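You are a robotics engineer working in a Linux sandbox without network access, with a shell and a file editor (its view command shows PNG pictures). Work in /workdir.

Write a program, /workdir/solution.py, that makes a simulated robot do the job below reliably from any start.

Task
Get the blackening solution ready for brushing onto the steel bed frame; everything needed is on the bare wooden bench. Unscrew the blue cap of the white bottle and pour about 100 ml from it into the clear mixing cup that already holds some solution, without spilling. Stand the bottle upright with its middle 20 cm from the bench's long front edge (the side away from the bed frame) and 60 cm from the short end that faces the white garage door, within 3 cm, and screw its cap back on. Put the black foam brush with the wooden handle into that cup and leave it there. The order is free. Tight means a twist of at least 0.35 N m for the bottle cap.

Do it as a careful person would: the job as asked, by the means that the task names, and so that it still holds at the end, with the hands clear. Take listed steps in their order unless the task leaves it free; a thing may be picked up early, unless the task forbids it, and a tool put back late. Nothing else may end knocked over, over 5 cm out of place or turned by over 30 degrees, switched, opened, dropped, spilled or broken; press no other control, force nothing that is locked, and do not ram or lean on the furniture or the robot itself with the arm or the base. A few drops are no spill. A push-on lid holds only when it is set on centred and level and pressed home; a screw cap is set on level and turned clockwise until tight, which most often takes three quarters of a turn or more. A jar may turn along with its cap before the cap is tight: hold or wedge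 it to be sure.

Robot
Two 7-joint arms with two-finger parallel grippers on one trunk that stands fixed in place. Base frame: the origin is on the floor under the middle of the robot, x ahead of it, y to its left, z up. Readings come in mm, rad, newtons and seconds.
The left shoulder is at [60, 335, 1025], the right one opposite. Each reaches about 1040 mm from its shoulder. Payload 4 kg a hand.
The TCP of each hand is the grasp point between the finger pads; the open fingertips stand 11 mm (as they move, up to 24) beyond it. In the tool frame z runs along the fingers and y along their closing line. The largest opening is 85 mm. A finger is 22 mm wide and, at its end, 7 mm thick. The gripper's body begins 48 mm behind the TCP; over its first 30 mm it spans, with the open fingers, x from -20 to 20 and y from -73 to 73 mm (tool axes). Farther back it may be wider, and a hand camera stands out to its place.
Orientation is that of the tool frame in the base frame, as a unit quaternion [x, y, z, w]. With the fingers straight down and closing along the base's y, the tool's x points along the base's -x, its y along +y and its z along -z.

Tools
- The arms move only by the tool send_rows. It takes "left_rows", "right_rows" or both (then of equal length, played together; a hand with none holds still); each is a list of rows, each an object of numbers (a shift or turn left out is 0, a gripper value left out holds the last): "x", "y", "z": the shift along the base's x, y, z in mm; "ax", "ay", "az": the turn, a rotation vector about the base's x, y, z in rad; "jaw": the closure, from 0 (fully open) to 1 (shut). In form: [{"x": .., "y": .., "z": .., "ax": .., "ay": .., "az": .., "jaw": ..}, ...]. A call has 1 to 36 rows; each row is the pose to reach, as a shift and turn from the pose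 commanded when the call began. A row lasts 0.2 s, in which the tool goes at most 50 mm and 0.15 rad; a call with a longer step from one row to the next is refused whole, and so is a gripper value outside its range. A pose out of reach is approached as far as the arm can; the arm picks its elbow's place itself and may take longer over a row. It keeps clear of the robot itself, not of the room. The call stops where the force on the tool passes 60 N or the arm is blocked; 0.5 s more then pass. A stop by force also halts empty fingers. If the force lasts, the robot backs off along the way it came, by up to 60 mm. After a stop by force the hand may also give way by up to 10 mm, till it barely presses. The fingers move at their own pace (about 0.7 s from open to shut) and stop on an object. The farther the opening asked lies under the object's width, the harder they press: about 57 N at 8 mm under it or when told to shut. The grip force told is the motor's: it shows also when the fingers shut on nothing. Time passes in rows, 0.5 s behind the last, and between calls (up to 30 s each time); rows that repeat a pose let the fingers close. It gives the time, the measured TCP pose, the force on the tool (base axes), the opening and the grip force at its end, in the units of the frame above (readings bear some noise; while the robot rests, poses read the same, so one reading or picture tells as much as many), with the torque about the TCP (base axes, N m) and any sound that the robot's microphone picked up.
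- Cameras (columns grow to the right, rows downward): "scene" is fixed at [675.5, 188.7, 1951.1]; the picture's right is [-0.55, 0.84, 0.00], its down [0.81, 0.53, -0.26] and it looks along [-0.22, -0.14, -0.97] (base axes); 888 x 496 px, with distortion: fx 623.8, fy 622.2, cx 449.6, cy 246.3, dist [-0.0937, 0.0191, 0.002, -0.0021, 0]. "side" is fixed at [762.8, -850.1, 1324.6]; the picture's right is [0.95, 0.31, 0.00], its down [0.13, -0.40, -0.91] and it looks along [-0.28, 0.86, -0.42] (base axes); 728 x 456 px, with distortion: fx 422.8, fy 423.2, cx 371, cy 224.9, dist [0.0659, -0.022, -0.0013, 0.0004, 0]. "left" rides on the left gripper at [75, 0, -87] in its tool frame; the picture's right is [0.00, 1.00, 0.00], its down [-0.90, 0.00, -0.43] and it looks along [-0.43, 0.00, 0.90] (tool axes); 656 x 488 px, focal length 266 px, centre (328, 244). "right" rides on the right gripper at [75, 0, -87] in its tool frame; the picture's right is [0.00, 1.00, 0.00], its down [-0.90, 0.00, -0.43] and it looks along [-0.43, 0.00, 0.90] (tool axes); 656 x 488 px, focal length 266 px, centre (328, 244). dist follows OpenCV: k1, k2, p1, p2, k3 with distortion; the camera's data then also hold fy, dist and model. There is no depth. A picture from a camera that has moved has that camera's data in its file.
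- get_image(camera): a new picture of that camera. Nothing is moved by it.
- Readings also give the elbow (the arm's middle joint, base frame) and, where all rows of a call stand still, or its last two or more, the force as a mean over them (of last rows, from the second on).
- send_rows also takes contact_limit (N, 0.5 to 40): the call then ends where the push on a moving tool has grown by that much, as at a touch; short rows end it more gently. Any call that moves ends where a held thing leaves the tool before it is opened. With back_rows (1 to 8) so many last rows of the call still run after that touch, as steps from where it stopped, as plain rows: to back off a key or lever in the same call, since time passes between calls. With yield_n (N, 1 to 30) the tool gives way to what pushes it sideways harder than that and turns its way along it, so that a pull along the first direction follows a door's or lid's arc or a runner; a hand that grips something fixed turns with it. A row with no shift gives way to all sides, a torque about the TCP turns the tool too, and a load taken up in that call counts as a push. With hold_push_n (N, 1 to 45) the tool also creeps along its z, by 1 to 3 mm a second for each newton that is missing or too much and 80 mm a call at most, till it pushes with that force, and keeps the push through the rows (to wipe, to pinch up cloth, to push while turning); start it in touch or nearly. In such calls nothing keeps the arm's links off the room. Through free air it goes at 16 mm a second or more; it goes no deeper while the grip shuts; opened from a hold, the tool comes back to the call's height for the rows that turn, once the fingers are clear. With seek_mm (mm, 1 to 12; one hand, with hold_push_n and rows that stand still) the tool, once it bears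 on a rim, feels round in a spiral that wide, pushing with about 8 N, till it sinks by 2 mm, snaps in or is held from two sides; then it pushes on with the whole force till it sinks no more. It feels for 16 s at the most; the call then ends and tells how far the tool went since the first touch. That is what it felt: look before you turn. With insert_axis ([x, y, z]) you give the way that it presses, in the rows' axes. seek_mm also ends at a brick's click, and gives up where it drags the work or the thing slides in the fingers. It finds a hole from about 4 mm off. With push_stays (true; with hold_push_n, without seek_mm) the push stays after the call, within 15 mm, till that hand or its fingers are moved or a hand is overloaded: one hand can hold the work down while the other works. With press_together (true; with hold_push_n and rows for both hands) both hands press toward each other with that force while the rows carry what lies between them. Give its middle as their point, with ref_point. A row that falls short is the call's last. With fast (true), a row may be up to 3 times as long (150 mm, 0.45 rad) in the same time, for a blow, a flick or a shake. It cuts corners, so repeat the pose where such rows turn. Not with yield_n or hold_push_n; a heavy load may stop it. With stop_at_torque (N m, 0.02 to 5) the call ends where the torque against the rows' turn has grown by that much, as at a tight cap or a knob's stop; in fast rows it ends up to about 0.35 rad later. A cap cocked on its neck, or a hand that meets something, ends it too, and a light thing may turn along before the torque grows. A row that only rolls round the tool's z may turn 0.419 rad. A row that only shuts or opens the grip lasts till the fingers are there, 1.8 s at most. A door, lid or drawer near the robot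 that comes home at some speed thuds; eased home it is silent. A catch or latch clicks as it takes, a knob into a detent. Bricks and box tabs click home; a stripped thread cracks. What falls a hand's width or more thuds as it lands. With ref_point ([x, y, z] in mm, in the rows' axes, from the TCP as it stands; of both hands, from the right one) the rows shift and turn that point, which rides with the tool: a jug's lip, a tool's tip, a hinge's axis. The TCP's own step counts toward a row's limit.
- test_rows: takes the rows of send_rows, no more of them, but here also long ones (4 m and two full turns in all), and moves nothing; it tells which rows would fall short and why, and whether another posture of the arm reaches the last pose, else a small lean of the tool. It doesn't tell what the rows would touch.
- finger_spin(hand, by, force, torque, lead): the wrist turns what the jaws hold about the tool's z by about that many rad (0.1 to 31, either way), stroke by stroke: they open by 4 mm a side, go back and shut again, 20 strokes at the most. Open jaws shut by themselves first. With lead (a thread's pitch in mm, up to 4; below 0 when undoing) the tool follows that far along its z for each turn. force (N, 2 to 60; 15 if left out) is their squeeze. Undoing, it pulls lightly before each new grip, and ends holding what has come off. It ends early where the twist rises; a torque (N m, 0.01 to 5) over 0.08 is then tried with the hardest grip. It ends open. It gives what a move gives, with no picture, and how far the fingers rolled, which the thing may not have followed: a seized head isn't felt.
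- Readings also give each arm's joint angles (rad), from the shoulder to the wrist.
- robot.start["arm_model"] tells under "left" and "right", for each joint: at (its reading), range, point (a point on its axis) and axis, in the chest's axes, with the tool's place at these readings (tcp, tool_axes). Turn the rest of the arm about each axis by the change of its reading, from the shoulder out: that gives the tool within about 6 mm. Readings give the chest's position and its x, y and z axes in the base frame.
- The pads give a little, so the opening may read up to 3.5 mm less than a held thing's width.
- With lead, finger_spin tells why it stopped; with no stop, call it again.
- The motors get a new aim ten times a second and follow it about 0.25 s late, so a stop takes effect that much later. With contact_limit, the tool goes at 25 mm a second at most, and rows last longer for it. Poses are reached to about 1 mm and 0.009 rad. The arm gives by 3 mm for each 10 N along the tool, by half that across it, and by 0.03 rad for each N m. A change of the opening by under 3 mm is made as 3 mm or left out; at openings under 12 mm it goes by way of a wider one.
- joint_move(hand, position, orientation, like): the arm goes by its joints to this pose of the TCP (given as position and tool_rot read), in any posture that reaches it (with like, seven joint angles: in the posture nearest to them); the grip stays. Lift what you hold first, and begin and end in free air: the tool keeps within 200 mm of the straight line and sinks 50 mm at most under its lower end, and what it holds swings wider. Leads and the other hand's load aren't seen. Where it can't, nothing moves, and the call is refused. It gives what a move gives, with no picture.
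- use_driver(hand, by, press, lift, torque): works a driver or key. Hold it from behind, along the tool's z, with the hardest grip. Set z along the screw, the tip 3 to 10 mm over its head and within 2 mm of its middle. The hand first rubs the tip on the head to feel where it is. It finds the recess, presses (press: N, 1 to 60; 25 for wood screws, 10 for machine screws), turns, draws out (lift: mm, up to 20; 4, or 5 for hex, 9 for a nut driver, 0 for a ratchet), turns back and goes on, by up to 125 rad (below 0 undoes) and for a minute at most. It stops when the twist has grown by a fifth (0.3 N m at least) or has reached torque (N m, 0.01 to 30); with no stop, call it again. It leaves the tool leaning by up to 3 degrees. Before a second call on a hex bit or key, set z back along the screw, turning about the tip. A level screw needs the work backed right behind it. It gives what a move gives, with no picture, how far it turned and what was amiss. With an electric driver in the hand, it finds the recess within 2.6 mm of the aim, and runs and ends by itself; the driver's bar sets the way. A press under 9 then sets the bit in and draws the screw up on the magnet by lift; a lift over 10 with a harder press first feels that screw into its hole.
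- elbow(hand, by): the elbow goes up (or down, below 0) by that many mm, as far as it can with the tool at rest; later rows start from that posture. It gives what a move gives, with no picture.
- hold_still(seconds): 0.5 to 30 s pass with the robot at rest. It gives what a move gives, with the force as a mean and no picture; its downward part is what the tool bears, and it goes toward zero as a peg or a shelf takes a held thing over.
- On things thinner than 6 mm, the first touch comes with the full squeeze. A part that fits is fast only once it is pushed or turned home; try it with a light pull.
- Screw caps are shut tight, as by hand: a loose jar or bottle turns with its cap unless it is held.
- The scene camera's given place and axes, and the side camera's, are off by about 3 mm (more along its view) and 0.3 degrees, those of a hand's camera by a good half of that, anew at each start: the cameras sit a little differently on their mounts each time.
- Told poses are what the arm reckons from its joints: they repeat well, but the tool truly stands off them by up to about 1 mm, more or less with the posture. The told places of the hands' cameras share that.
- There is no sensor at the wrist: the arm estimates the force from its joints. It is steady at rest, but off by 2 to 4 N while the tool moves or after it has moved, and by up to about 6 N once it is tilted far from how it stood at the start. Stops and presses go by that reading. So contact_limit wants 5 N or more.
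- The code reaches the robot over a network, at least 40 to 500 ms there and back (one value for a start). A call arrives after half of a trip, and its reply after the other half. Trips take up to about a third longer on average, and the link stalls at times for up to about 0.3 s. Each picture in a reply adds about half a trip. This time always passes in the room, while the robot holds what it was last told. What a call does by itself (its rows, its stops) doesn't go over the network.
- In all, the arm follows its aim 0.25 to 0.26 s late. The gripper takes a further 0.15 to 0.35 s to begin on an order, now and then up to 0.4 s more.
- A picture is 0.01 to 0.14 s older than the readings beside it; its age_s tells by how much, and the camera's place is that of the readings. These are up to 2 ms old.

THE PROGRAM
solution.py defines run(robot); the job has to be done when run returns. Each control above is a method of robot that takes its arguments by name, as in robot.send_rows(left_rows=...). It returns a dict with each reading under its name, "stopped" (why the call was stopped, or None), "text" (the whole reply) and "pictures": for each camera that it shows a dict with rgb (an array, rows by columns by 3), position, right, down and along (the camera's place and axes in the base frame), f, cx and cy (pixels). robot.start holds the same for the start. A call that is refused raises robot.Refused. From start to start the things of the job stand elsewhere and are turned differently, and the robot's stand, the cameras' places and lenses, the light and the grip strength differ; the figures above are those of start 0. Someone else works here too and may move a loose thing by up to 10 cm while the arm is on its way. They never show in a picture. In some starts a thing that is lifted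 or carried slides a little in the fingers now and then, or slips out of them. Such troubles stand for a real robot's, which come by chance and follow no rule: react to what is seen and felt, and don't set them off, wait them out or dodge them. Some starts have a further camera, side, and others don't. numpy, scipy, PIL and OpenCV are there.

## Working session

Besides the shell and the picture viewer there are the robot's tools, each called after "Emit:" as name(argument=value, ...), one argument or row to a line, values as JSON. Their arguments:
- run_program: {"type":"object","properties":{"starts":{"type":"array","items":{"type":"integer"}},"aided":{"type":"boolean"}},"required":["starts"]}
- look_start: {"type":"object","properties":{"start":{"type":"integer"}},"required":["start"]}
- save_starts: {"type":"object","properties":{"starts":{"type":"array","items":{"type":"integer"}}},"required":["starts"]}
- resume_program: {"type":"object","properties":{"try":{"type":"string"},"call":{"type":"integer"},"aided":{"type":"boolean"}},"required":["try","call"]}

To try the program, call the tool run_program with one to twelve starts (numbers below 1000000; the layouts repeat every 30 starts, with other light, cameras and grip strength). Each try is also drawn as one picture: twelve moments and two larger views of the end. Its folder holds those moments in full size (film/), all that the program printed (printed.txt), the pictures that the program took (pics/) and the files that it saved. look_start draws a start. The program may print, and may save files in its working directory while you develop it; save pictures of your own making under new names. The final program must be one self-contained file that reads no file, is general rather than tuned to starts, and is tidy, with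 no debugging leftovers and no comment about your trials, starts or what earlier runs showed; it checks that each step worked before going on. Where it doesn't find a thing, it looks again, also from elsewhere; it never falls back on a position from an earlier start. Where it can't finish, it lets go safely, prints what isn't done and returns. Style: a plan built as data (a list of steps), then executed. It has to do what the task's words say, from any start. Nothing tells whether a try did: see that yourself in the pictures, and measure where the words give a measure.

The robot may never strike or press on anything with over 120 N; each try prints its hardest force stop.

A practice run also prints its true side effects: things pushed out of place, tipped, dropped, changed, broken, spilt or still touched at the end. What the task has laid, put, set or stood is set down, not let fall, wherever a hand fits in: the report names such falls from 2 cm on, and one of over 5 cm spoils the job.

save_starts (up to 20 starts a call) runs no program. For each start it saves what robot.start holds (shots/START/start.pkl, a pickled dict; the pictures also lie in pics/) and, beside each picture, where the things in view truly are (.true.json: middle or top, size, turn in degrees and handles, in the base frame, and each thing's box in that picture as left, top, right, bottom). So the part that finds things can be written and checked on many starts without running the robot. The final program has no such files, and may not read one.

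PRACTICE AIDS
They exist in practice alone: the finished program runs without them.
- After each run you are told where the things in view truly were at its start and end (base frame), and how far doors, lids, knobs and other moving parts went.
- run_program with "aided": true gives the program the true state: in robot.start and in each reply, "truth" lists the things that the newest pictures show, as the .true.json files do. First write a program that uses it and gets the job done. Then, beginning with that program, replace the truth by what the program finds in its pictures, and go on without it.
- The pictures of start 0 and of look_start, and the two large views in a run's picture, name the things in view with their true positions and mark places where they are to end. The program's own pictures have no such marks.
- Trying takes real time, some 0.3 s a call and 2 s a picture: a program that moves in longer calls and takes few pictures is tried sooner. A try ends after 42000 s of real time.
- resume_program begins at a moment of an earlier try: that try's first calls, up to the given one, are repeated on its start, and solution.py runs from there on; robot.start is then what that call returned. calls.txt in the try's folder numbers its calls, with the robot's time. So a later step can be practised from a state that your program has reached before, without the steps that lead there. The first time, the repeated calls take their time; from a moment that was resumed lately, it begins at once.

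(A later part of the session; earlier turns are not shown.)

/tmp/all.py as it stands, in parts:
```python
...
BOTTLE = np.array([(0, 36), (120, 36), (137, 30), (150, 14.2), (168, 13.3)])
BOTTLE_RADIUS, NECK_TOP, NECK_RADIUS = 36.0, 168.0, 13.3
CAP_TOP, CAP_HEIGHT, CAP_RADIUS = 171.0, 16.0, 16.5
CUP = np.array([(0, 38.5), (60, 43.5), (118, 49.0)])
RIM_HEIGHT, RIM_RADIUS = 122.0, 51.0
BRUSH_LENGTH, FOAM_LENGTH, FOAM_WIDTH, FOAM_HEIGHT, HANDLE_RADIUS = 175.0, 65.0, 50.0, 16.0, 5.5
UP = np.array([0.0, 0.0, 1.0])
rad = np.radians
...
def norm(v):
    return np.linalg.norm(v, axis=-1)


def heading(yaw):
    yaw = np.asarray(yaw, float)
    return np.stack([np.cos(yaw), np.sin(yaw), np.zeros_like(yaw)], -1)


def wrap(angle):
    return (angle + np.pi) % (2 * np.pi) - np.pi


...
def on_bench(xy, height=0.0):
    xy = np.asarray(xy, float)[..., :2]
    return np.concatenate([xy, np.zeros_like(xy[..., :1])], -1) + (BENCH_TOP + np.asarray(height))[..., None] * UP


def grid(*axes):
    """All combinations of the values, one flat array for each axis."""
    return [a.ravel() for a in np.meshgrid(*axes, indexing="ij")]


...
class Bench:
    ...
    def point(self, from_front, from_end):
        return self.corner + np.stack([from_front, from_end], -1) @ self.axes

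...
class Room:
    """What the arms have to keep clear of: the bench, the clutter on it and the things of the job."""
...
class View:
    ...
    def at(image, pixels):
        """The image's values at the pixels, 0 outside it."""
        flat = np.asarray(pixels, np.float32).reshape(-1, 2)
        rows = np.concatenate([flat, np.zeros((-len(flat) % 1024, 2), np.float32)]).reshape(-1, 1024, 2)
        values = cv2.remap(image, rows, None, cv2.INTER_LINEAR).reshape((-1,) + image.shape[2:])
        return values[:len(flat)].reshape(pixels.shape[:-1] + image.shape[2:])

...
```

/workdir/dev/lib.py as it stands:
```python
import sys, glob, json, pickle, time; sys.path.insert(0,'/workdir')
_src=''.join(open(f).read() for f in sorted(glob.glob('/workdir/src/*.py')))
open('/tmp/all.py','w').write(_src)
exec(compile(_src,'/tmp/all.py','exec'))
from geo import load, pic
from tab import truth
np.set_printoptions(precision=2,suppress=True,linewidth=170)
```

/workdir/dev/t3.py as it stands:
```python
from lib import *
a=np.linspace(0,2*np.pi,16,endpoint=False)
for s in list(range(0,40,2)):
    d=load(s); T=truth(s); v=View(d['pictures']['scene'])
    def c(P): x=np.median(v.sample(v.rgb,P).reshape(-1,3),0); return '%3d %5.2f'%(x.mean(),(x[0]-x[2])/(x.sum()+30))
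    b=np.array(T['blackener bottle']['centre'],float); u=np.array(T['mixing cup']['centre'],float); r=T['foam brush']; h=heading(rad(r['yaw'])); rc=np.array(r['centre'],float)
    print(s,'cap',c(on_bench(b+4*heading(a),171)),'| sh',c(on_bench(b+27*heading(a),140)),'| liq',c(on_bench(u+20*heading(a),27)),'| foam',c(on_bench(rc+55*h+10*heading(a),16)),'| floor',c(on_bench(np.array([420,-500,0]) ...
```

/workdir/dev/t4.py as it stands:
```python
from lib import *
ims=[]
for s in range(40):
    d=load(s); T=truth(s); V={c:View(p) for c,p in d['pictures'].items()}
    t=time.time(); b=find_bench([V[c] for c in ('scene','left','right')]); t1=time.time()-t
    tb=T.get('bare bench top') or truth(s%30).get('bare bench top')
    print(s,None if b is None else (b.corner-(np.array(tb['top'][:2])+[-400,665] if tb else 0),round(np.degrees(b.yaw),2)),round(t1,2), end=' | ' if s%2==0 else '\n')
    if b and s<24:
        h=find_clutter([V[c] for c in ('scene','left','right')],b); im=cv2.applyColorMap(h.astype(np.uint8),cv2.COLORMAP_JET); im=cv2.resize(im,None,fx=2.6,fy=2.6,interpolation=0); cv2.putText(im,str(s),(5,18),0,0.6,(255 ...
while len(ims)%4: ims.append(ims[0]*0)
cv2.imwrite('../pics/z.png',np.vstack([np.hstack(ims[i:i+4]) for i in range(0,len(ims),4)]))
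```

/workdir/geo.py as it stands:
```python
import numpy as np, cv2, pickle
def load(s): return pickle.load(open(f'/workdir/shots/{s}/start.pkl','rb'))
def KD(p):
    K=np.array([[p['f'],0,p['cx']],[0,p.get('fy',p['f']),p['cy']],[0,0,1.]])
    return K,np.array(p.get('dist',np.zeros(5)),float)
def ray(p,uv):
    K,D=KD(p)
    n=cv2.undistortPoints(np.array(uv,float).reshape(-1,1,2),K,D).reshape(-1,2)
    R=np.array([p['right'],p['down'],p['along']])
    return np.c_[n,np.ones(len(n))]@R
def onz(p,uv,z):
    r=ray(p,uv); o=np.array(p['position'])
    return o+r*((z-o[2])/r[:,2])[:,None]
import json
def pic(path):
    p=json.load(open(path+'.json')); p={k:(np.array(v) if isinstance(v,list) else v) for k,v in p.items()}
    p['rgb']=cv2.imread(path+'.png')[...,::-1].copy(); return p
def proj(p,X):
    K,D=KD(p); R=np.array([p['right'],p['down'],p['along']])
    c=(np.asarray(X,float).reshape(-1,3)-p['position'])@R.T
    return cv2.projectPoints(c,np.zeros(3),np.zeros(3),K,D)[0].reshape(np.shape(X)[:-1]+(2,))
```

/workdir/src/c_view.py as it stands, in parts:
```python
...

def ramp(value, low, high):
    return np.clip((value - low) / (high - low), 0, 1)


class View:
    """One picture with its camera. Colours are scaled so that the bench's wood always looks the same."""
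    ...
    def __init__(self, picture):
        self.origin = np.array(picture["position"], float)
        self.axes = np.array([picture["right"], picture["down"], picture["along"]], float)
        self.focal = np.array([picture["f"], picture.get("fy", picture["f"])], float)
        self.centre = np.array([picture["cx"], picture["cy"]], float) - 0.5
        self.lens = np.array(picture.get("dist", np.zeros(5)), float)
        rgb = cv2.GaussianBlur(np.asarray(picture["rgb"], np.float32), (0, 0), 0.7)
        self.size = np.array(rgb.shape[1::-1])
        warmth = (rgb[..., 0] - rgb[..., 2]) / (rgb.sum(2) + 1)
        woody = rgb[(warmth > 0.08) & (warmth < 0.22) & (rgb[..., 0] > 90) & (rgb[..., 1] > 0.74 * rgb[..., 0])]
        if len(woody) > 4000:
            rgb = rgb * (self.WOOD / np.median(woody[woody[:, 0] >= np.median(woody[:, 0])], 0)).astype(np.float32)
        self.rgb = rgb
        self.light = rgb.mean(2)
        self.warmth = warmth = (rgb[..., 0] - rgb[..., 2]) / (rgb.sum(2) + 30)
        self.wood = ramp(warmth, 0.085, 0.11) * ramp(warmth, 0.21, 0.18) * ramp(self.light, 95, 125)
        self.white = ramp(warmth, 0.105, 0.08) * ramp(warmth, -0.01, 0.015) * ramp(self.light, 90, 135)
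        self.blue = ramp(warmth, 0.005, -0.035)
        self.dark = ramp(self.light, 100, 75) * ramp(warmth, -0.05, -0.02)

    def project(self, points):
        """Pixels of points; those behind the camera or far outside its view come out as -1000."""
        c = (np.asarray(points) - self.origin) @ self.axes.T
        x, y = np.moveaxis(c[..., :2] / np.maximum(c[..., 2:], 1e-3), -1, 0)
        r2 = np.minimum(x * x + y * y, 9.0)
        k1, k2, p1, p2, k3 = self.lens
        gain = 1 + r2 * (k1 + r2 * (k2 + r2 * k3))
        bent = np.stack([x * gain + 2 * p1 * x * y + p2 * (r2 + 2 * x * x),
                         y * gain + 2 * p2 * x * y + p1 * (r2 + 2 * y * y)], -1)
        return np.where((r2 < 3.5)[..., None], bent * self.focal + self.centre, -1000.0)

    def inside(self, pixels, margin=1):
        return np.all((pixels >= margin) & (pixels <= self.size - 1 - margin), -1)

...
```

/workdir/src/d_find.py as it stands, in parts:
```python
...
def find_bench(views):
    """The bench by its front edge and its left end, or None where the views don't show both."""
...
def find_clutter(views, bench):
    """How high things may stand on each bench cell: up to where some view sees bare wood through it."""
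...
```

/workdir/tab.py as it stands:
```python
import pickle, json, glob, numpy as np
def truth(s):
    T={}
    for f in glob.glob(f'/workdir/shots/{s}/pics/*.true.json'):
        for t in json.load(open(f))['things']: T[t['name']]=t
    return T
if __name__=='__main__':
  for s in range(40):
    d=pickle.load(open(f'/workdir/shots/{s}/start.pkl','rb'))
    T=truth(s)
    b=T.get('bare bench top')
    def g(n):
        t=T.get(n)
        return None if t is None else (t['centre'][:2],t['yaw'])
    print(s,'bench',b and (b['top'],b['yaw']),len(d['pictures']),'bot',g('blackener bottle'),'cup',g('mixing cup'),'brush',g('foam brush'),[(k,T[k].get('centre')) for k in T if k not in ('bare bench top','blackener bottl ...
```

View /workdir/pics/z.png

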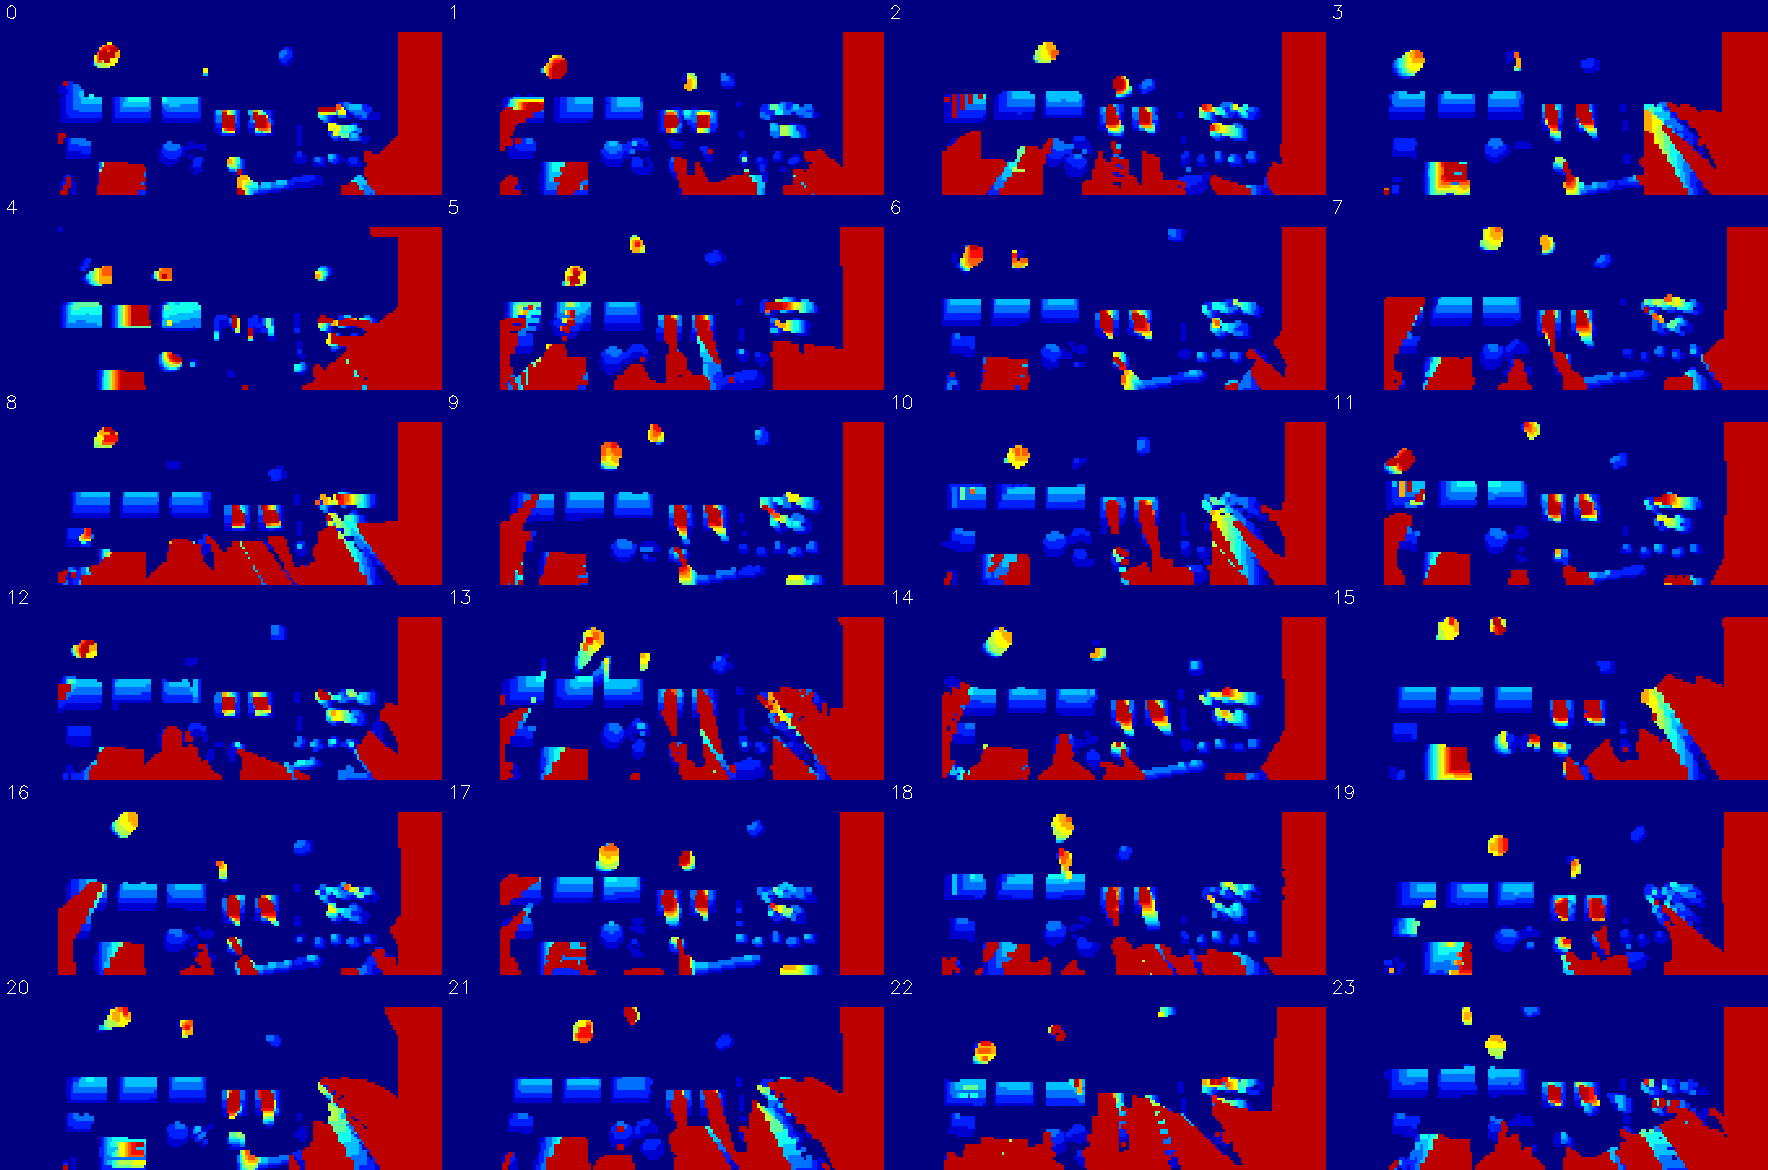

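```bash
cd /workdir; cat > dev/t5.py <<'E'
from lib import *
rows=[]
for s in (4,8,13,22,3,19):
    d=load(s); r=[]
    for c in ('left','right'):
        v=View(d['pictures'][c]); r+= [d['pictures'][c]['rgb'][::2,::2,::-1], (np.dstack([v.blue,v.wood,v.white])*255).astype(np.uint8)[::2,::2]]
    rows.append(np.hstack(r))
cv2.imwrite('../pics/z.png',np.vstack(rows))
for s in range(40):
    d=load(s); T=truth(s); tb=T.get('bare bench top') or dict(top=[905,-115]); o=[]
    P=on_bench(np.stack(grid(np.arange(-370,-250,10.),np.arange(-300,500,10.)),-1)+tb['top'][:2])
    for c,p in d['pictures'].items():
        v=View(p); px=v.project(P); m=np.median(v.at(p['rgb'].astype(np.float32),px)[v.inside(px)],0); o.append('%s %3d %.2f %.2f'%(c[:2],m[0],(m[0]-m[2])/m.sum(),m[1]/m[0]))
    print(s,' | '.join(o))
E
cd dev; python3 t5.py
```

```text
0 sc 185 0.13 0.87 | ri 177 0.13 0.86 | le 192 0.14 0.85 | si 181 0.13 0.87
1 sc 188 0.09 0.90 | ri 170 0.08 0.92 | le 180 0.10 0.88 | si 184 0.09 0.91
2 sc 211 0.09 0.90 | ri 180 0.08 0.91 | le 208 0.08 0.92 | si 199 0.06 0.94
3 sc 190 0.10 0.89 | ri 182 0.11 0.88 | le 238 0.12 0.87 | si 193 0.08 0.93
4 sc 230 0.08 0.90 | ri 253 0.06 0.98 | le 254 0.05 0.98 | si 215 0.10 0.88
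5 sc 218 0.10 0.88 | ri 212 0.10 0.86 | le 220 0.08 0.90 | si 222 0.10 0.88
6 sc 206 0.11 0.87 | ri 202 0.12 0.86 | le 200 0.09 0.91 | si 196 0.12 0.86
7 sc 200 0.11 0.88 | ri 179 0.10 0.90 | le 181 0.11 0.88 | si 237 0.12 0.85
8 sc 196 0.10 0.91 | ri 172 0.13 0.86 | le 224 0.12 0.88 | si 193 0.10 0.91
9 sc 184 0.08 0.92 | ri 190 0.12 0.85 | le 204 0.09 0.90 | si 199 0.10 0.89
10 sc 230 0.12 0.86 | ri 232 0.10 0.88 | le 190 0.10 0.89 | si 222 0.11 0.88
11 sc 206 0.08 0.91 | ri 202 0.07 0.92 | le 205 0.09 0.89 | si 203 0.10 0.89
12 sc 214 0.13 0.85 | ri 242 0.12 0.86 | le 250 0.07 0.95 | si 215 0.13 0.84
13 sc 173 0.06 0.98 | ri 200 0.09 0.92 | le 156 0.10 0.91 | si 142 0.04 0.99
14 sc 172 0.08 0.92 | ri 184 0.08 0.92 | le 204 0.11 0.87 | si 178 0.08 0.92
15 sc 193 0.11 0.88 | ri 210 0.10 0.90 | le 219 0.11 0.89 | si 199 0.15 0.80
16 sc 210 0.14 0.83 | ri 177 0.07 0.93 | le 216 0.10 0.90 | si 223 0.10 0.89
17 sc 212 0.08 0.92 | ri 179 0.08 0.92 | le 225 0.09 0.91 | si 216 0.10 0.91
18 sc 205 0.12 0.88 | ri 183 0.10 0.91 | le 198 0.12 0.87 | si 179 0.12 0.89
19 sc 188 0.11 0.89 | ri 176 0.10 0.90 | le 159 0.08 0.94 | si 166 0.09 0.91
20 sc 192 0.11 0.88 | ri 175 0.09 0.90 | le 164 0.09 0.89 | si 191 0.07 0.94
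21 sc 212 0.13 0.86 | ri 243 0.13 0.87 | le 218 0.11 0.90 | si 220 0.14 0.84
22 sc 192 0.07 0.93 | ri 196 0.04 0.99 | le 218 0.09 0.91 | si 193 0.11 0.88
23 sc 196 0.12 0.87 | ri 206 0.11 0.88 | le 254 0.10 0.94 | si 215 0.12 0.88
24 sc 184 0.13 0.86 | ri 189 0.12 0.87 | le 200 0.14 0.83 | si 189 0.11 0.89
25 sc 162 0.08 0.92 | ri 189 0.09 0.91 | le 211 0.09 0.90 | si 195 0.10 0.89
26 sc 182 0.12 0.88 | ri 168 0.12 0.88 | le 245 0.13 0.86 | si 179 0.14 0.84
27 sc 185 0.12 0.86 | ri 204 0.11 0.88 | le 215 0.10 0.89 | si 209 0.11 0.88
28 sc 233 0.14 0.84 | ri 192 0.09 0.92 | le 199 0.12 0.87 | si 173 0.12 0.87
29 sc 195 0.14 0.84 | ri 187 0.13 0.86 | le 191 0.12 0.86 | si 158 0.10 0.90
30 sc 208 0.14 0.83 | ri 200 0.11 0.87 | le 196 0.12 0.86 | si 159 0.11 0.88
31 sc 186 0.12 0.87 | ri 166 0.09 0.92 | le 193 0.12 0.86 | si 199 0.12 0.87
32 sc 216 0.14 0.85 | ri 203 0.11 0.89 | le 198 0.12 0.87 | si 219 0.12 0.87
33 sc 192 0.12 0.87 | ri 173 0.13 0.85 | le 214 0.10 0.90 | si 187 0.08 0.93
34 sc 228 0.14 0.83 | ri 225 0.12 0.86 | le 237 0.11 0.87 | si 196 0.09 0.92
35 sc 186 0.06 0.93 | ri 173 0.08 0.90 | le 212 0.08 0.91 | si 209 0.13 0.84
36 sc 190 0.10 0.90 | ri 198 0.11 0.89 | le 213 0.10 0.89 | si 206 0.11 0.88
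37 sc 181 0.09 0.90 | ri 224 0.09 0.90 | le 215 0.10 0.88 | si 166 0.13 0.84
38 sc 194 0.09 0.88 | ri 200 0.09 0.91 | le 231 0.09 0.91 | si 205 0.09 0.91
39 sc 189 0.12 0.87 | ri 168 0.13 0.85 | le 175 0.11 0.89 | si 185 0.13 0.86
```

View /workdir/pics/z.png

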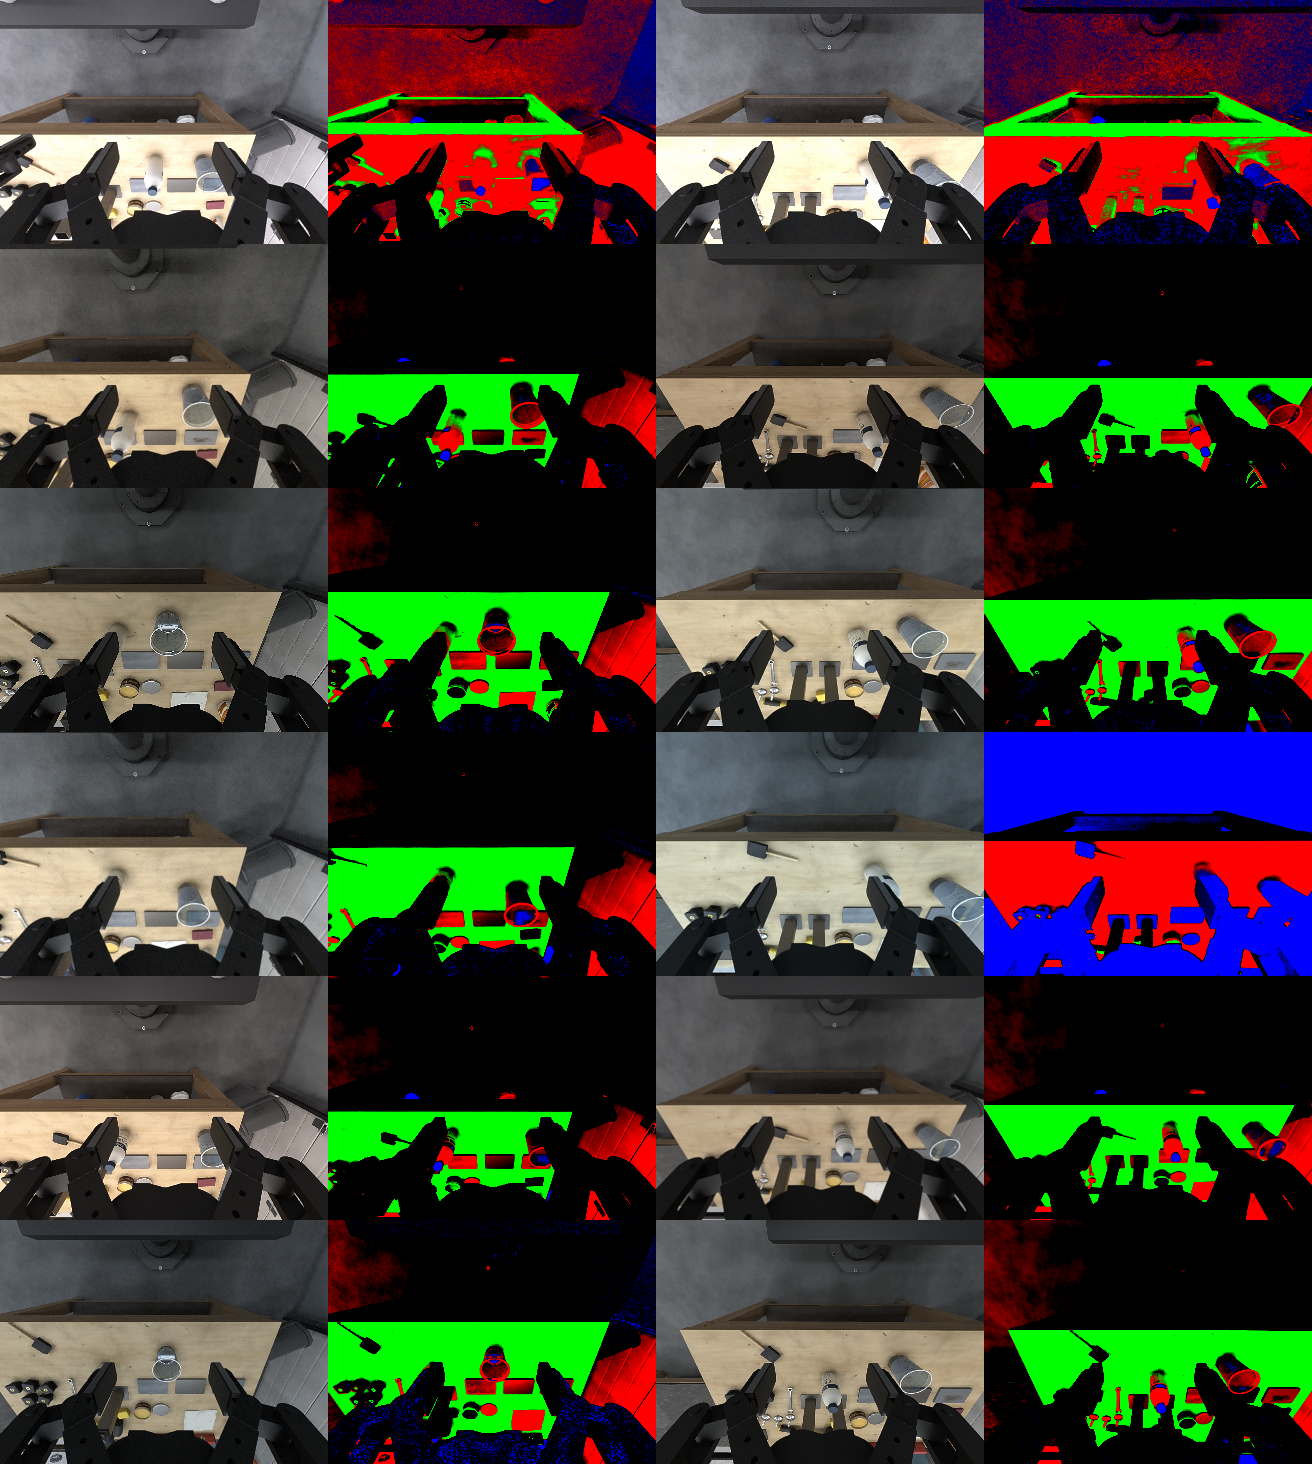

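```bash
cd /workdir; python3 - <<'E'
s=open('src/c_view.py').read()
a=s.index('        warmth = (rgb[..., 0] - rgb[..., 2]) / (rgb.sum(2) + 1)'); b=s.index('    def project')
s=s[:a]+'''        clipped = rgb.max(2) > 249
        self.rgb = rgb = rgb * self.balance(rgb, clipped)
        self.light = light = rgb.mean(2)
        self.warmth = warmth = (rgb[..., 0] - rgb[..., 2]) / (rgb.sum(2) + 30)
        self.wood = np.maximum(ramp(warmth, 0.085, 0.11) * ramp(warmth, 0.21, 0.18) * ramp(light, 100, 130), clipped)
        self.white = ramp(warmth, 0.105, 0.08) * ramp(warmth, -0.02, 0.005) * ramp(light, 90, 135)
        self.blue = ramp(warmth, 0.005, -0.035)
        self.dark = ramp(light, 100, 75) * ramp(warmth, -0.05, -0.02)

    def balance(self, rgb, clipped):
        """Channel gains, from the warmest of the pixels that look at bench height in front of the robot."""
        v, u = np.mgrid[0:self.size[1]:4, 0:self.size[0]:4].reshape(2, -1)
        rays = np.c_[(np.c_[u, v] - self.centre) / self.focal, np.ones(len(u))] @ self.axes
        hits = self.origin + rays * (BENCH_TOP - self.origin[2]) / np.minimum(rays[:, 2:], -1e-3)
        ahead = np.all((hits[:, :2] > (430, -800)) & (hits[:, :2] < (1300, 600)), 1)
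        colours = rgb[v, u][ahead & ~clipped[v, u]]
        if len(colours) < 100:
            return np.float32(1)
        excess = colours[:, 0] - colours[:, 2]
        top = np.percentile(excess, 95)
        return (self.WOOD / np.maximum(np.median(colours[excess >= top - 0.25 * abs(top)], 0), 40)).astype(np.float32)

'''+s[b:]
open('src/c_view.py','w').write(s)
E
cd dev; python3 t4.py | sed 's/array//g; s/np.float64//g' | head -20; sed -i '/^for s in range(40)/,$d' t5.py; sed -i 's/(4,8,13,22,3,19)/(4,12,22,23)/' t5.py; python3 t5.py; python3 t3.py | head -6
```

```text
0 (([-0.26, -1.38]), (-0.08)) 0.07 | 1 (([-2.16,  1.43]), (0.11)) 0.05
2 (([-0.47, -4.36]), (0.13)) 0.05 | 3 (([ 0.97, -7.97]), (-0.1)) 0.05
4 (([ 3.15, -8.16]), (-0.03)) 0.05 | 5 (([ 2.68, -6.01]), (-0.28)) 0.05
6 (([ 0.89, -0.89]), (-0.02)) 0.05 | 7 (([1.2 , 5.03]), (0.02)) 0.05
8 (([-1.18, -0.11]), (-0.07)) 0.05 | 9 (([-1.6 , -2.76]), (0.17)) 0.05
10 (([6.59, 4.06]), (-0.41)) 0.05 | 11 (([ 3.07, -1.51]), (-0.11)) 0.05
12 (([ 2.59, -2.73]), (-0.14)) 0.05 | 13 (([-0.93,  0.56]), (-0.02)) 0.05
14 (([3.97, 1.98]), (-0.14)) 0.05 | 15 (([-0.79, -7.31]), (0.06)) 0.05
16 (([ 4.84, -3.45]), (-0.08)) 0.05 | 17 (([507.92, 545.6 ]), (-0.23)) 0.05
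18 (([503.53, 551.41]), (0.01)) 0.05 | 19 (([ 1.65, -4.48]), (0.1)) 0.05
20 (([-2.07,  0.92]), (-0.02)) 0.05 | 21 (([5.19, 1.07]), (-0.1)) 0.05
22 (([-0.43, -0.73]), (-0.11)) 0.05 | 23 (([ 1.03, -0.86]), (0.0)) 0.05
24 (([-1.25, -0.89]), (0.17)) 0.05 | 25 (([ 0.8 , -2.04]), (-0.23)) 0.05
26 (([ 2.77, -3.92]), (-0.08)) 0.05 | 27 (([-2.16, -4.1 ]), (-0.04)) 0.05
28 (([ 3.79, -2.52]), (-0.12)) 0.05 | 29 (([-0.53, -4.51]), (-0.14)) 0.05
30 (([ 1.59, -4.21]), (0.14)) 0.05 | 31 (([2.39, 0.18]), (-0.06)) 0.05
32 (([2.85, 0.43]), (-0.04)) 0.05 | 33 (([-1.44, -1.42]), (0.07)) 0.05
34 (([ 1.3 , -4.34]), (0.05)) 0.05 | 35 (([ 3.77, -3.95]), (-0.11)) 0.05
36 (([ 0.22, -4.8 ]), (0.08)) 0.05 | 37 (([ 3.12, -3.68]), (-0.09)) 0.05
38 (([1.62, 3.83]), (0.02)) 0.05 | 39 (([-0.04, -3.76]), (-0.12)) 0.05
0 cap  93 -0.07 | sh 201  0.05 | liq  39 -0.12 | foam  68  0.02 | floor 100  0.02 | plate 139  0.01 gain [1.08 1.07 1.07]
2 cap  90 -0.08 | sh 201  0.05 | liq  50 -0.07 | foam  65  0.02 | floor  95  0.02 | plate 139  0.01 gain [0.97 0.93 0.84]
4 cap  92 -0.07 | sh 184  0.06 | liq  41 -0.12 | foam  70  0.02 | floor  90  0.02 | plate 139  0.01 gain [0.91 0.87 0.78]
6 cap  91 -0.07 | sh 181  0.05 | liq  37 -0.13 | foam  67  0.02 | floor  97  0.02 | plate 125  0.01 gain [1.   0.99 0.92]
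8 cap  98 -0.07 | sh 205  0.04 | liq  46 -0.11 | foam  66  0.02 | floor  85  0.02 | plate 138  0.01 gain [1.07 1.02 0.96]
10 cap 106 -0.05 | sh 194  0.05 | liq  41 -0.12 | foam  71  0.02 | floor  90  0.02 | plate 139  0.01 gain [0.89 0.89 0.84]
```

View /workdir/pics/z.png

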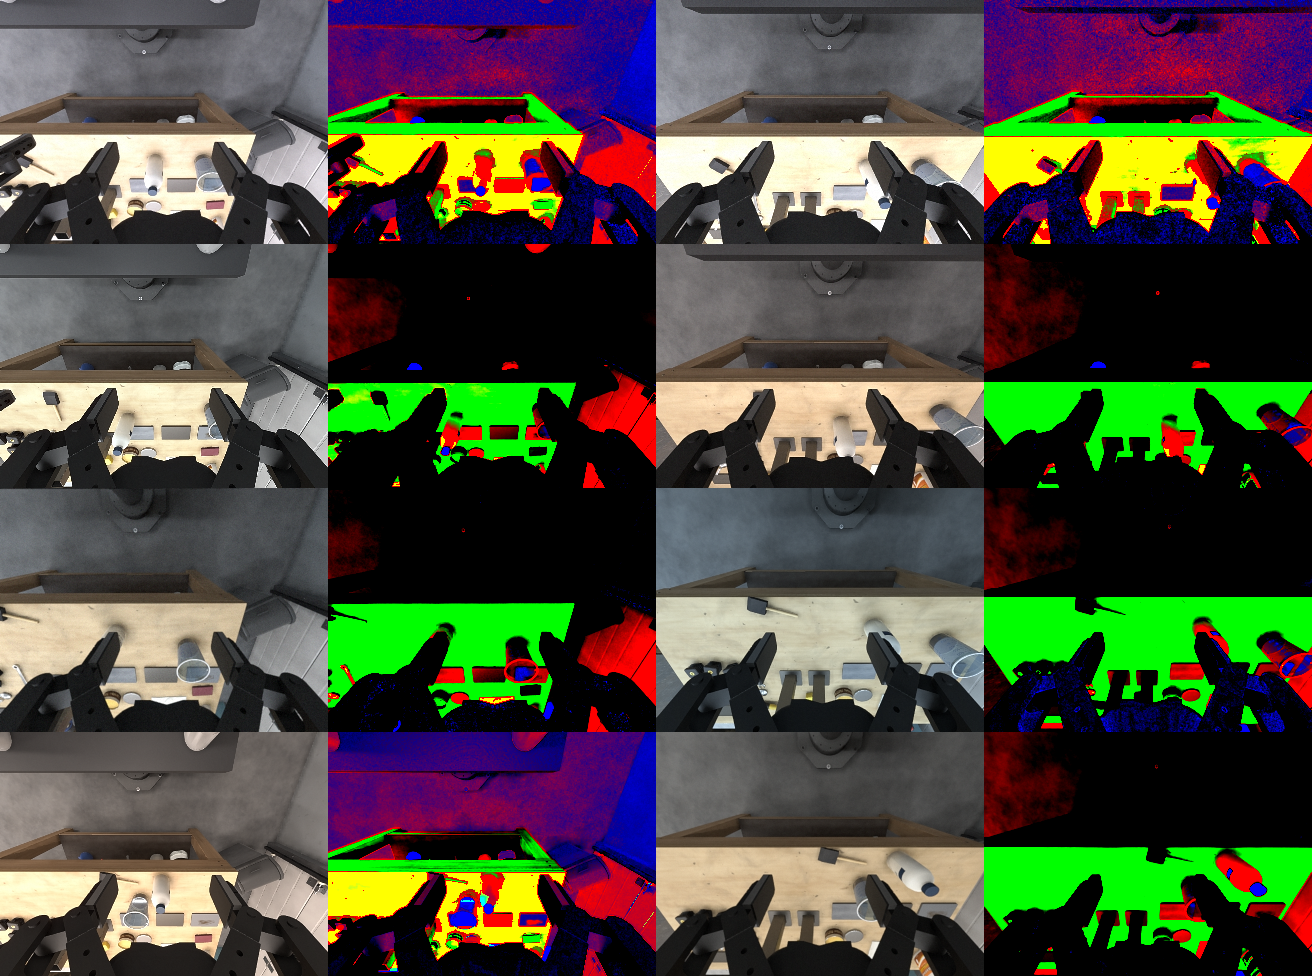

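```bash
cd /workdir; python3 - <<'E'
s=open('src/c_view.py').read()
a=s.index('        colours = rgb[v, u][ahead'); b=s.index('        excess = colours')
s=s[:a]+'''        colours = rgb[v, u][ahead]
        if len(colours) < 100:
            return np.float32(1)
        colours = colours[colours[:, 0] >= 0.65 * np.percentile(colours[:, 0], 95)]
        if np.sum(colours.max(1) <= CLIPPED) >= 30:
            colours = colours[colours.max(1) <= CLIPPED]
'''+s[b:]
s=s.replace('''        clipped = rgb.max(2) > 249
        self.rgb = rgb = rgb * self.balance(rgb, clipped)''','''        clipped = rgb.max(2) > CLIPPED
        rgb = rgb * self.balance(rgb)''').replace('def balance(self, rgb, clipped)','def balance(self, rgb)')
s=s.replace('''def ramp(''','''CLIPPED = 249


def ramp(''')
s=s.replace('''
    def balance(''','''        self.tone = np.log(light + 15)
        self.slopes = np.dstack([cv2.Sobel(channel, cv2.CV_32F, dx, 1 - dx, scale=1 / 8)
                                 for dx in (1, 0) for channel in (self.tone, 4 * cv2.GaussianBlur(warmth, (0, 0), 1))])

    def balance(''')
s+='''
    def grain(self, point):
        """The size of a pixel at that point."""
        return norm(point - self.origin) / self.focal[0]

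    def across(self, points, along):
        """Pixels of points on a curve, and the unit normals of its image."""
        pixels = self.project(points)
        tangent = self.project(points + 0.5 * along) - pixels
        return pixels, tangent[..., ::-1] * (1, -1) / (norm(tangent)[..., None] + 1e-9)

    def edge(self, curve):
        """How well (0 to 1) the picture shows an edge along a curve, by the part of it that lies in view."""
        points, along, real = curve
        pixels, normal = self.across(points, along)
        slopes = self.at(self.slopes, pixels)
        strength = norm(slopes[..., :2] * normal[..., :1] + slopes[..., 2:] * normal[..., 1:])
        return self.mean(strength / (strength + 0.05), real & self.inside(pixels))

    def ridge(self, curve, half_width):
        """How well the picture shows a bright line along a curve."""
        points, along, real = curve
        pixels, normal = self.across(points, along)
        aside = normal * np.maximum(1.0 + half_width / self.grain(points), 2.0)[..., None]
        rise = self.at(self.tone, pixels) - (self.at(self.tone, pixels + aside) + self.at(self.tone, pixels - aside)) / 2
        return self.mean(rise / (np.abs(rise) + 0.15), real & self.inside(pixels, 4))

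    def share(self, image, points):
        """The mean of an image over the points that lie in view."""
        pixels = self.project(points)
        return self.mean(self.at(image, pixels), self.inside(pixels))

    @staticmethod
    def mean(values, valid):
        return (values * valid).sum(-1) / np.maximum(valid.sum(-1), 0.5 * valid.shape[-1])


class Round:
    """Round bodies (a foot point and an axis each) as a camera sees them; angle 0 faces the camera."""

    def __init__(self, view, foot, axis=UP):
        self.foot, self.axis = foot[..., None, :], np.broadcast_to(axis, foot.shape)[..., None, :]
        to_camera = view.origin - self.foot
        self.camera_height = np.sum(to_camera * self.axis, -1)
        flat = to_camera - self.camera_height[..., None] * self.axis
        self.camera_radius = norm(flat) + 1e-6
        self.front = flat / self.camera_radius[..., None]
        self.side = np.cross(self.axis, self.front)

    def spoke(self, angle):
        return np.cos(angle)[..., None] * self.front + np.sin(angle)[..., None] * self.side

    def points(self, height, radius, angle):
        height, radius = np.asarray(height, float), np.asarray(radius, float)
        return self.foot + height[..., None] * self.axis + radius[..., None] * self.spoke(angle)

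    def hoop(self, height, radius, first=-180, last=180, count=24):
        """A curve round the body between two angles in degrees."""
        angle = rad(first + (np.arange(count) + 0.5) * (last - first) / count)
        return self.points(height, radius, angle), self.spoke(angle + np.pi / 2), True

    def flanks(self, outline, heights):
        """The two curves along which the body stands out against what is behind it."""
        height, hand = grid(heights, (-1, 1))
        radius = np.interp(height, *outline.T)
        slope = (np.interp(height + 0.1, *outline.T) - radius) / 0.1
        cosine = (radius - slope * (height - self.camera_height)) / self.camera_radius
        angle = hand * np.arccos(np.clip(cosine, -1, 1))
        return self.points(height, radius, angle), self.axis + slope[:, None] * self.spoke(angle), np.abs(cosine) < 0.95


def best_of(score, poses):
    values = np.concatenate([score(poses[i:i + 4000]) for i in range(0, len(poses), 4000)])
    return poses[np.argmax(values)], values.max()


def polish(score, pose, steps, rounds=4):
    """Climbs to the best score near a pose on ever finer grids."""
    pattern = np.stack(grid(*[np.linspace(-1, 1, 7)] * len(pose)), -1)
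    for k in range(rounds):
        pose, value = best_of(score, pose + pattern * np.asarray(steps) * 0.45 ** k)
    return pose, value
'''
open('src/c_view.py','w').write(s)
E
cat >> src/d_find.py <<'E'


CAP = np.array([(0, CAP_RADIUS), (CAP_HEIGHT, CAP_RADIUS)])
HANDLE = np.array([(0, HANDLE_RADIUS), (BRUSH_LENGTH, HANDLE_RADIUS)])


def cap_score(view, foot, axis=UP):
    """How well the blue cap fits, with the middle of its lower edge at each foot."""
    cap = Round(view, foot, axis)
    from_above = ramp(np.abs(cap.camera_height - CAP_HEIGHT / 2) / cap.camera_radius, 0.3, 0.8)[..., 0]
    angle = rad(np.arange(-150, 181, 30.0))
    blue = (from_above * view.share(view.blue, cap.points(CAP_HEIGHT, 11, angle))
            + (1 - from_above) * view.share(view.blue, cap.points(8, CAP_RADIUS, angle / 3.5)))
    edges = (2 * view.edge(cap.hoop(CAP_HEIGHT, CAP_RADIUS, 100, 260, 12)) * from_above
             + 2 * view.edge(cap.flanks(CAP, np.arange(2.0, 15, 3))) * (1 - from_above)
             + view.edge(cap.hoop(0, CAP_RADIUS, -75, 75, 12)))
    return (0.25 + 0.75 * blue) * edges / 3


def body_score(view, foot, axis=UP, lowest=10):
    """How well the bottle's white body fits, with the middle of its bottom at each foot."""
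    body = Round(view, foot, axis)
    height, angle = grid((128, 136, 143), rad(np.arange(-60, 61, 30.0)))
    white = view.share(view.white, body.points(height, np.interp(height, *BOTTLE.T), angle))
    from_above = ramp((body.camera_height - 120) / body.camera_radius, 1.5, 3)[..., 0]
    edges = (view.edge(body.hoop(120, BOTTLE_RADIUS, 70, 290, 16)) * from_above
             + view.edge(body.flanks(BOTTLE, np.linspace(lowest, 153, 18))) * (1 - from_above))
    return (0.25 + 0.75 * white) * edges


def bottle_score(view, xy):
    return np.sqrt(body_score(view, on_bench(xy)) * cap_score(view, on_bench(xy, CAP_TOP - CAP_HEIGHT)))


def cup_score(view, xy):
    cup = Round(view, on_bench(xy))
    height, angle = grid((40, 70, 100), rad(np.arange(-40, 41, 20.0)))
    inside = cup.points(height, 0.8 * np.interp(height, *CUP.T), angle)
    cool = view.share(ramp(view.warmth, 0.09, 0.05) * ramp(view.light, 200, 170), inside)
    from_side = ramp(cup.camera_radius / cup.camera_height, 0.5, 1.2)[..., 0]
    rim = view.ridge(cup.hoop(RIM_HEIGHT, RIM_RADIUS, count=36), 3.0)
    wall = view.edge(cup.flanks(CUP, np.arange(10.0, 115, 8))) + 0.5 * view.edge(cup.hoop(0, CUP[0, 1], -60, 60, 10))
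    return (0.25 + 0.75 * cool) * (rim * (1 - 0.6 * from_side) + 0.5 * wall * from_side)


def foam_score(view, xy):
    """How much a dark patch of the foam's size stands alone on the wood at each place."""
    ring = heading(rad(np.arange(0, 360, 30.0)))
    centre = on_bench(xy, FOAM_HEIGHT / 2)[..., None, :]
    return view.share(view.dark, centre + np.vstack([3 * ring[::3], 19 * ring])) * view.share(view.wood, centre + 56 * ring)


def brush_score(view, poses):
    """How well the lying brush fits each (x, y, direction of the foam), x and y being its middle."""
    along, aside = heading(poses[..., 2:]), heading(poses[..., 2:] + np.pi / 2)

    def points(a, b, height):
        a, b = grid(a, b)
        return on_bench(poses[..., None, :2], height) + a[:, None] * along + b[:, None] * aside

    tip, root, half = BRUSH_LENGTH / 2, BRUSH_LENGTH / 2 - FOAM_LENGTH, FOAM_WIDTH / 2
    lengthwise = np.linspace(root + 6, tip - 6, 5)
    dark = view.share(view.dark, points(lengthwise, np.linspace(5 - half, half - 5, 5), 12))
    sides = view.edge((points(lengthwise, (-half, half), 10), along, True))
    ends = view.edge((points((root, tip), (5 - half, 13 - half, half - 13, half - 5), 8), aside, True))
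    axis = points(np.linspace(6 - tip, root - 8, 12), (0,), FOAM_HEIGHT / 2)
    handle = view.ridge((axis, along, True), 1.3 * HANDLE_RADIUS) * view.share(view.wood, axis)
    return dark * (0.25 * sides + 0.15 * ends + 0.8 * handle)


def places(room, near, radius, step):
    """A grid of bench points round a place, or over the front part of the bench where there is none."""
    if near is None:
        return room.bench.point(*grid(np.arange(0, 420, step), np.arange(0, 1400, step)))
    offsets = np.arange(-radius, radius + step, step)
    return np.stack(grid(offsets, offsets), -1) + near[:2]


def find_round(score, view, room, near=None, radius=0):
    """The best place for a round thing, and its score."""
    middle = room.bench.point(150, 600) if near is None else near
    step = np.clip(2.2 * view.grain(on_bench(middle, 100)), 1.0, 4.0)
    xy, _ = best_of(lambda p: score(view, p), places(room, near, radius, step))
    return polish(lambda p: score(view, p), xy, (2 * step, 2 * step))


def find_brush(view, room, near=None, radius=0):
    """The best pose for the brush, and its score."""
    spots = places(room, near, radius + BRUSH_LENGTH / 2, 5.0)
    values = foam_score(view, spots)
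    step = np.clip(2.0 * view.grain(on_bench(spots[np.argmax(values)])), 1.5, 3.0)
    dx, dy, yaw = grid(np.arange(-9, 9.1, step), np.arange(-9, 9.1, step), rad(np.arange(0, 360, 3.0)))
    offsets = np.c_[np.c_[dx, dy] - (BRUSH_LENGTH - FOAM_LENGTH) / 2 * heading(yaw)[:, :2], yaw]
    found = []
    for _ in range(4):
        spot = spots[np.argmax(values)]
        pose, _ = best_of(lambda p: brush_score(view, p), np.append(spot, 0) + offsets)
        found.append(polish(lambda p: brush_score(view, p), pose, (4, 4, 0.06)))
        values[norm(spots - spot) < 35] = 0
        if values.max() < 0.2:
            break
    return max(found, key=lambda f: f[1])
E
cat > dev/t6.py <<'E'
from lib import *
cams=sys.argv[1].split(',')
for s in range(int(sys.argv[2]),int(sys.argv[3])):
    d=load(s); T=truth(s); V={c:View(p) for c,p in d['pictures'].items()}
    b=find_bench([V[c] for c in ('scene','left','right')]); room=Room(b,find_clutter([V[c] for c in ('scene','left','right')],b))
    for c in cams:
        t=time.time(); v=V[c]
        x,sx=find_round(bottle_score,v,room); u,su=find_round(cup_score,v,room); r,sr=find_brush(v,room)
        f=lambda e:'%5.0f %5.0f'%tuple(e)
        # best false score
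        P=places(room,None,0,4.); fb=best_of(lambda p:bottle_score(v,p),P[norm(P-T['blackener bottle']['centre'][:2])>40])[1]; fc=best_of(lambda p:cup_score(v,p),P[norm(P-T['mixing cup']['centre'][:2])>30])[1]
        print('%2d %5s'%(s,c),'bottle',f(x-T['blackener bottle']['centre'][:2]),'%.2f (%.2f)'%(sx,fb),'| cup',f(u-T['mixing cup']['centre'][:2]),'%.2f (%.2f)'%(su,fc),'| brush',f(r[:2]-T['foam brush']['centre'][:2]),'%4.0f'%np.degrees(wrap(r[2]-rad(T['foam brush']['yaw']))),'%.2f'%sr,'t%.1f'%(time.time()-t))
E
cd dev; python3 t6.py scene 0 40
```

```text
 0 scene bottle     1     2 0.78 (0.31) | cup     2     2 0.79 (0.14) | brush     2     2    0 0.93 t3.0
 1 scene bottle    -3     6 0.79 (0.45) | cup    -3     5 0.69 (0.17) | brush    -3     5   -1 0.89 t3.1
 2 scene bottle    -1     1 0.80 (0.28) | cup    -2    -1 0.74 (0.12) | brush    -0     0    1 0.89 t3.2
 3 scene bottle     2    -9 0.78 (0.59) | cup     2    -8 0.68 (0.18) | brush     3    -8   -0 0.87 t2.8
 4 scene bottle     3    -8 0.75 (0.63) | cup     1    -7 0.66 (0.23) | brush     3    -8   -1 0.86 t2.8
 5 scene bottle     1    -7 0.73 (0.36) | cup     0    -7 0.72 (0.15) | brush    -3    -7    0 0.85 t3.0
 6 scene bottle     7     0 0.76 (0.31) | cup     7     1 0.76 (0.14) | brush     6     2   -1 0.83 t2.9
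 7 scene bottle     0     8 0.78 (0.27) | cup     1     7 0.80 (0.13) | brush     1     9   -1 0.90 t3.1
 8 scene bottle    -2     2 0.76 (0.51) | cup    -2     4 0.70 (0.18) | brush    -4     4   -1 0.88 t2.8
 9 scene bottle    -1    -1 0.77 (0.27) | cup    -1    -1 0.78 (0.13) | brush     1    -5    1 0.92 t3.2
10 scene bottle     2    -1 0.75 (0.46) | cup     4     0 0.69 (0.22) | brush     1    -2    0 0.88 t3.1
11 scene bottle     2     3 0.79 (0.42) | cup     1     4 0.71 (0.15) | brush     3     1    1 0.88 t2.9
12 scene bottle    -3     0 0.75 (0.37) | cup    -5    -0 0.72 (0.16) | brush    -1    -1    1 0.89 t3.0
13 scene bottle    -3     1 0.74 (0.36) | cup    -4    -0 0.68 (0.18) | brush    -4     2    1 0.89 t3.2
14 scene bottle     6     1 0.78 (0.35) | cup     8    -0 0.76 (0.15) | brush     5     1   -1 0.87 t3.0
15 scene bottle     0    -6 0.78 (0.63) | cup    -0    -5 0.72 (0.17) | brush    -1    -2   -0 0.84 t2.9
16 scene bottle     8    -4 0.80 (0.32) | cup     8    -2 0.78 (0.14) | brush     8    -5    1 0.85 t3.1
17 scene bottle     2     1 0.79 (0.28) | cup     4    -1 0.75 (0.11) | brush     3     2   -1 0.90 t3.0
18 scene bottle    -4     6 0.79 (0.28) | cup    -3     7 0.79 (0.16) | brush    -4     6    1 0.88 t3.1
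19 scene bottle     5    -4 0.77 (0.52) | cup     2    -3 0.68 (0.19) | brush     6    -5    0 0.86 t3.2
20 scene bottle    -1     2 0.79 (0.36) | cup    -1     5 0.68 (0.19) | brush    -2     2   -1 0.81 t3.2
21 scene bottle     7     1 0.78 (0.52) | cup     8     0 0.66 (0.23) | brush     5     2    0 0.84 t3.4
22 scene bottle    -8     0 0.74 (0.37) | cup    -8     1 0.75 (0.20) | brush    -8     1   -0 0.88 t3.4
23 scene bottle    -0    -0 0.80 (0.33) | cup    -1    -1 0.77 (0.28) | brush   401  -566  -13 0.85 t3.9
24 scene bottle    -1    -4 0.78 (0.29) | cup    -1    -5 0.79 (0.21) | brush     4    -8    0 0.88 t3.2
25 scene bottle    -1    -1 0.75 (0.61) | cup    -1     2 0.64 (0.20) | brush    -2    -2    0 0.88 t3.2
26 scene bottle     4     2 0.78 (0.27) | cup     5     2 0.79 (0.16) | brush     6     4   -0 0.89 t3.7
27 scene bottle    -6    -2 0.79 (0.38) | cup    -6    -1 0.77 (0.13) | brush    -4    -3   -0 0.91 t3.2
28 scene bottle     4    -5 0.74 (0.28) | cup     4    -5 0.77 (0.19) | brush     4    -3   -1 0.90 t3.6
29 scene bottle    -7    -4 0.78 (0.51) | cup    -9    -3 0.71 (0.24) | brush    -6     0    0 0.82 t3.1
30 scene bottle     9    -3 0.75 (0.54) | cup     8    -4 0.63 (0.16) | brush    11    -2   -0 0.91 t3.3
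31 scene bottle     3     3 0.79 (0.27) | cup     4     4 0.78 (0.19) | brush     4     2    0 0.91 t3.4
32 scene bottle     2    -5 0.79 (0.58) | cup     0    -3 0.68 (0.24) | brush     3    -5    1 0.88 t3.4
33 scene bottle    -3     1 0.77 (0.48) | cup    -3     2 0.65 (0.20) | brush    -2     3   -1 0.86 t3.4
34 scene bottle     4     2 0.74 (0.30) | cup     4     2 0.75 (0.12) | brush     5     2   -1 0.88 t3.4
35 scene bottle     4    -6 0.76 (0.49) | cup     2    -6 0.63 (0.23) | brush     4    -0    0 0.82 t3.4
36 scene bottle     5    -3 0.77 (0.48) | cup     5    -1 0.69 (0.20) | brush     4    -1   -0 0.84 t3.4
37 scene bottle     7    -2 0.73 (0.37) | cup     8    -3 0.70 (0.19) | brush     7    -2   -1 0.90 t3.5
38 scene bottle     8     5 0.79 (0.36) | cup    10     7 0.72 (0.22) | brush     8     6   -1 0.89 t3.5
39 scene bottle    -1     1 0.76 (0.36) | cup    -1     1 0.77 (0.15) | brush    -1    -0    1 0.90 t3.9
```

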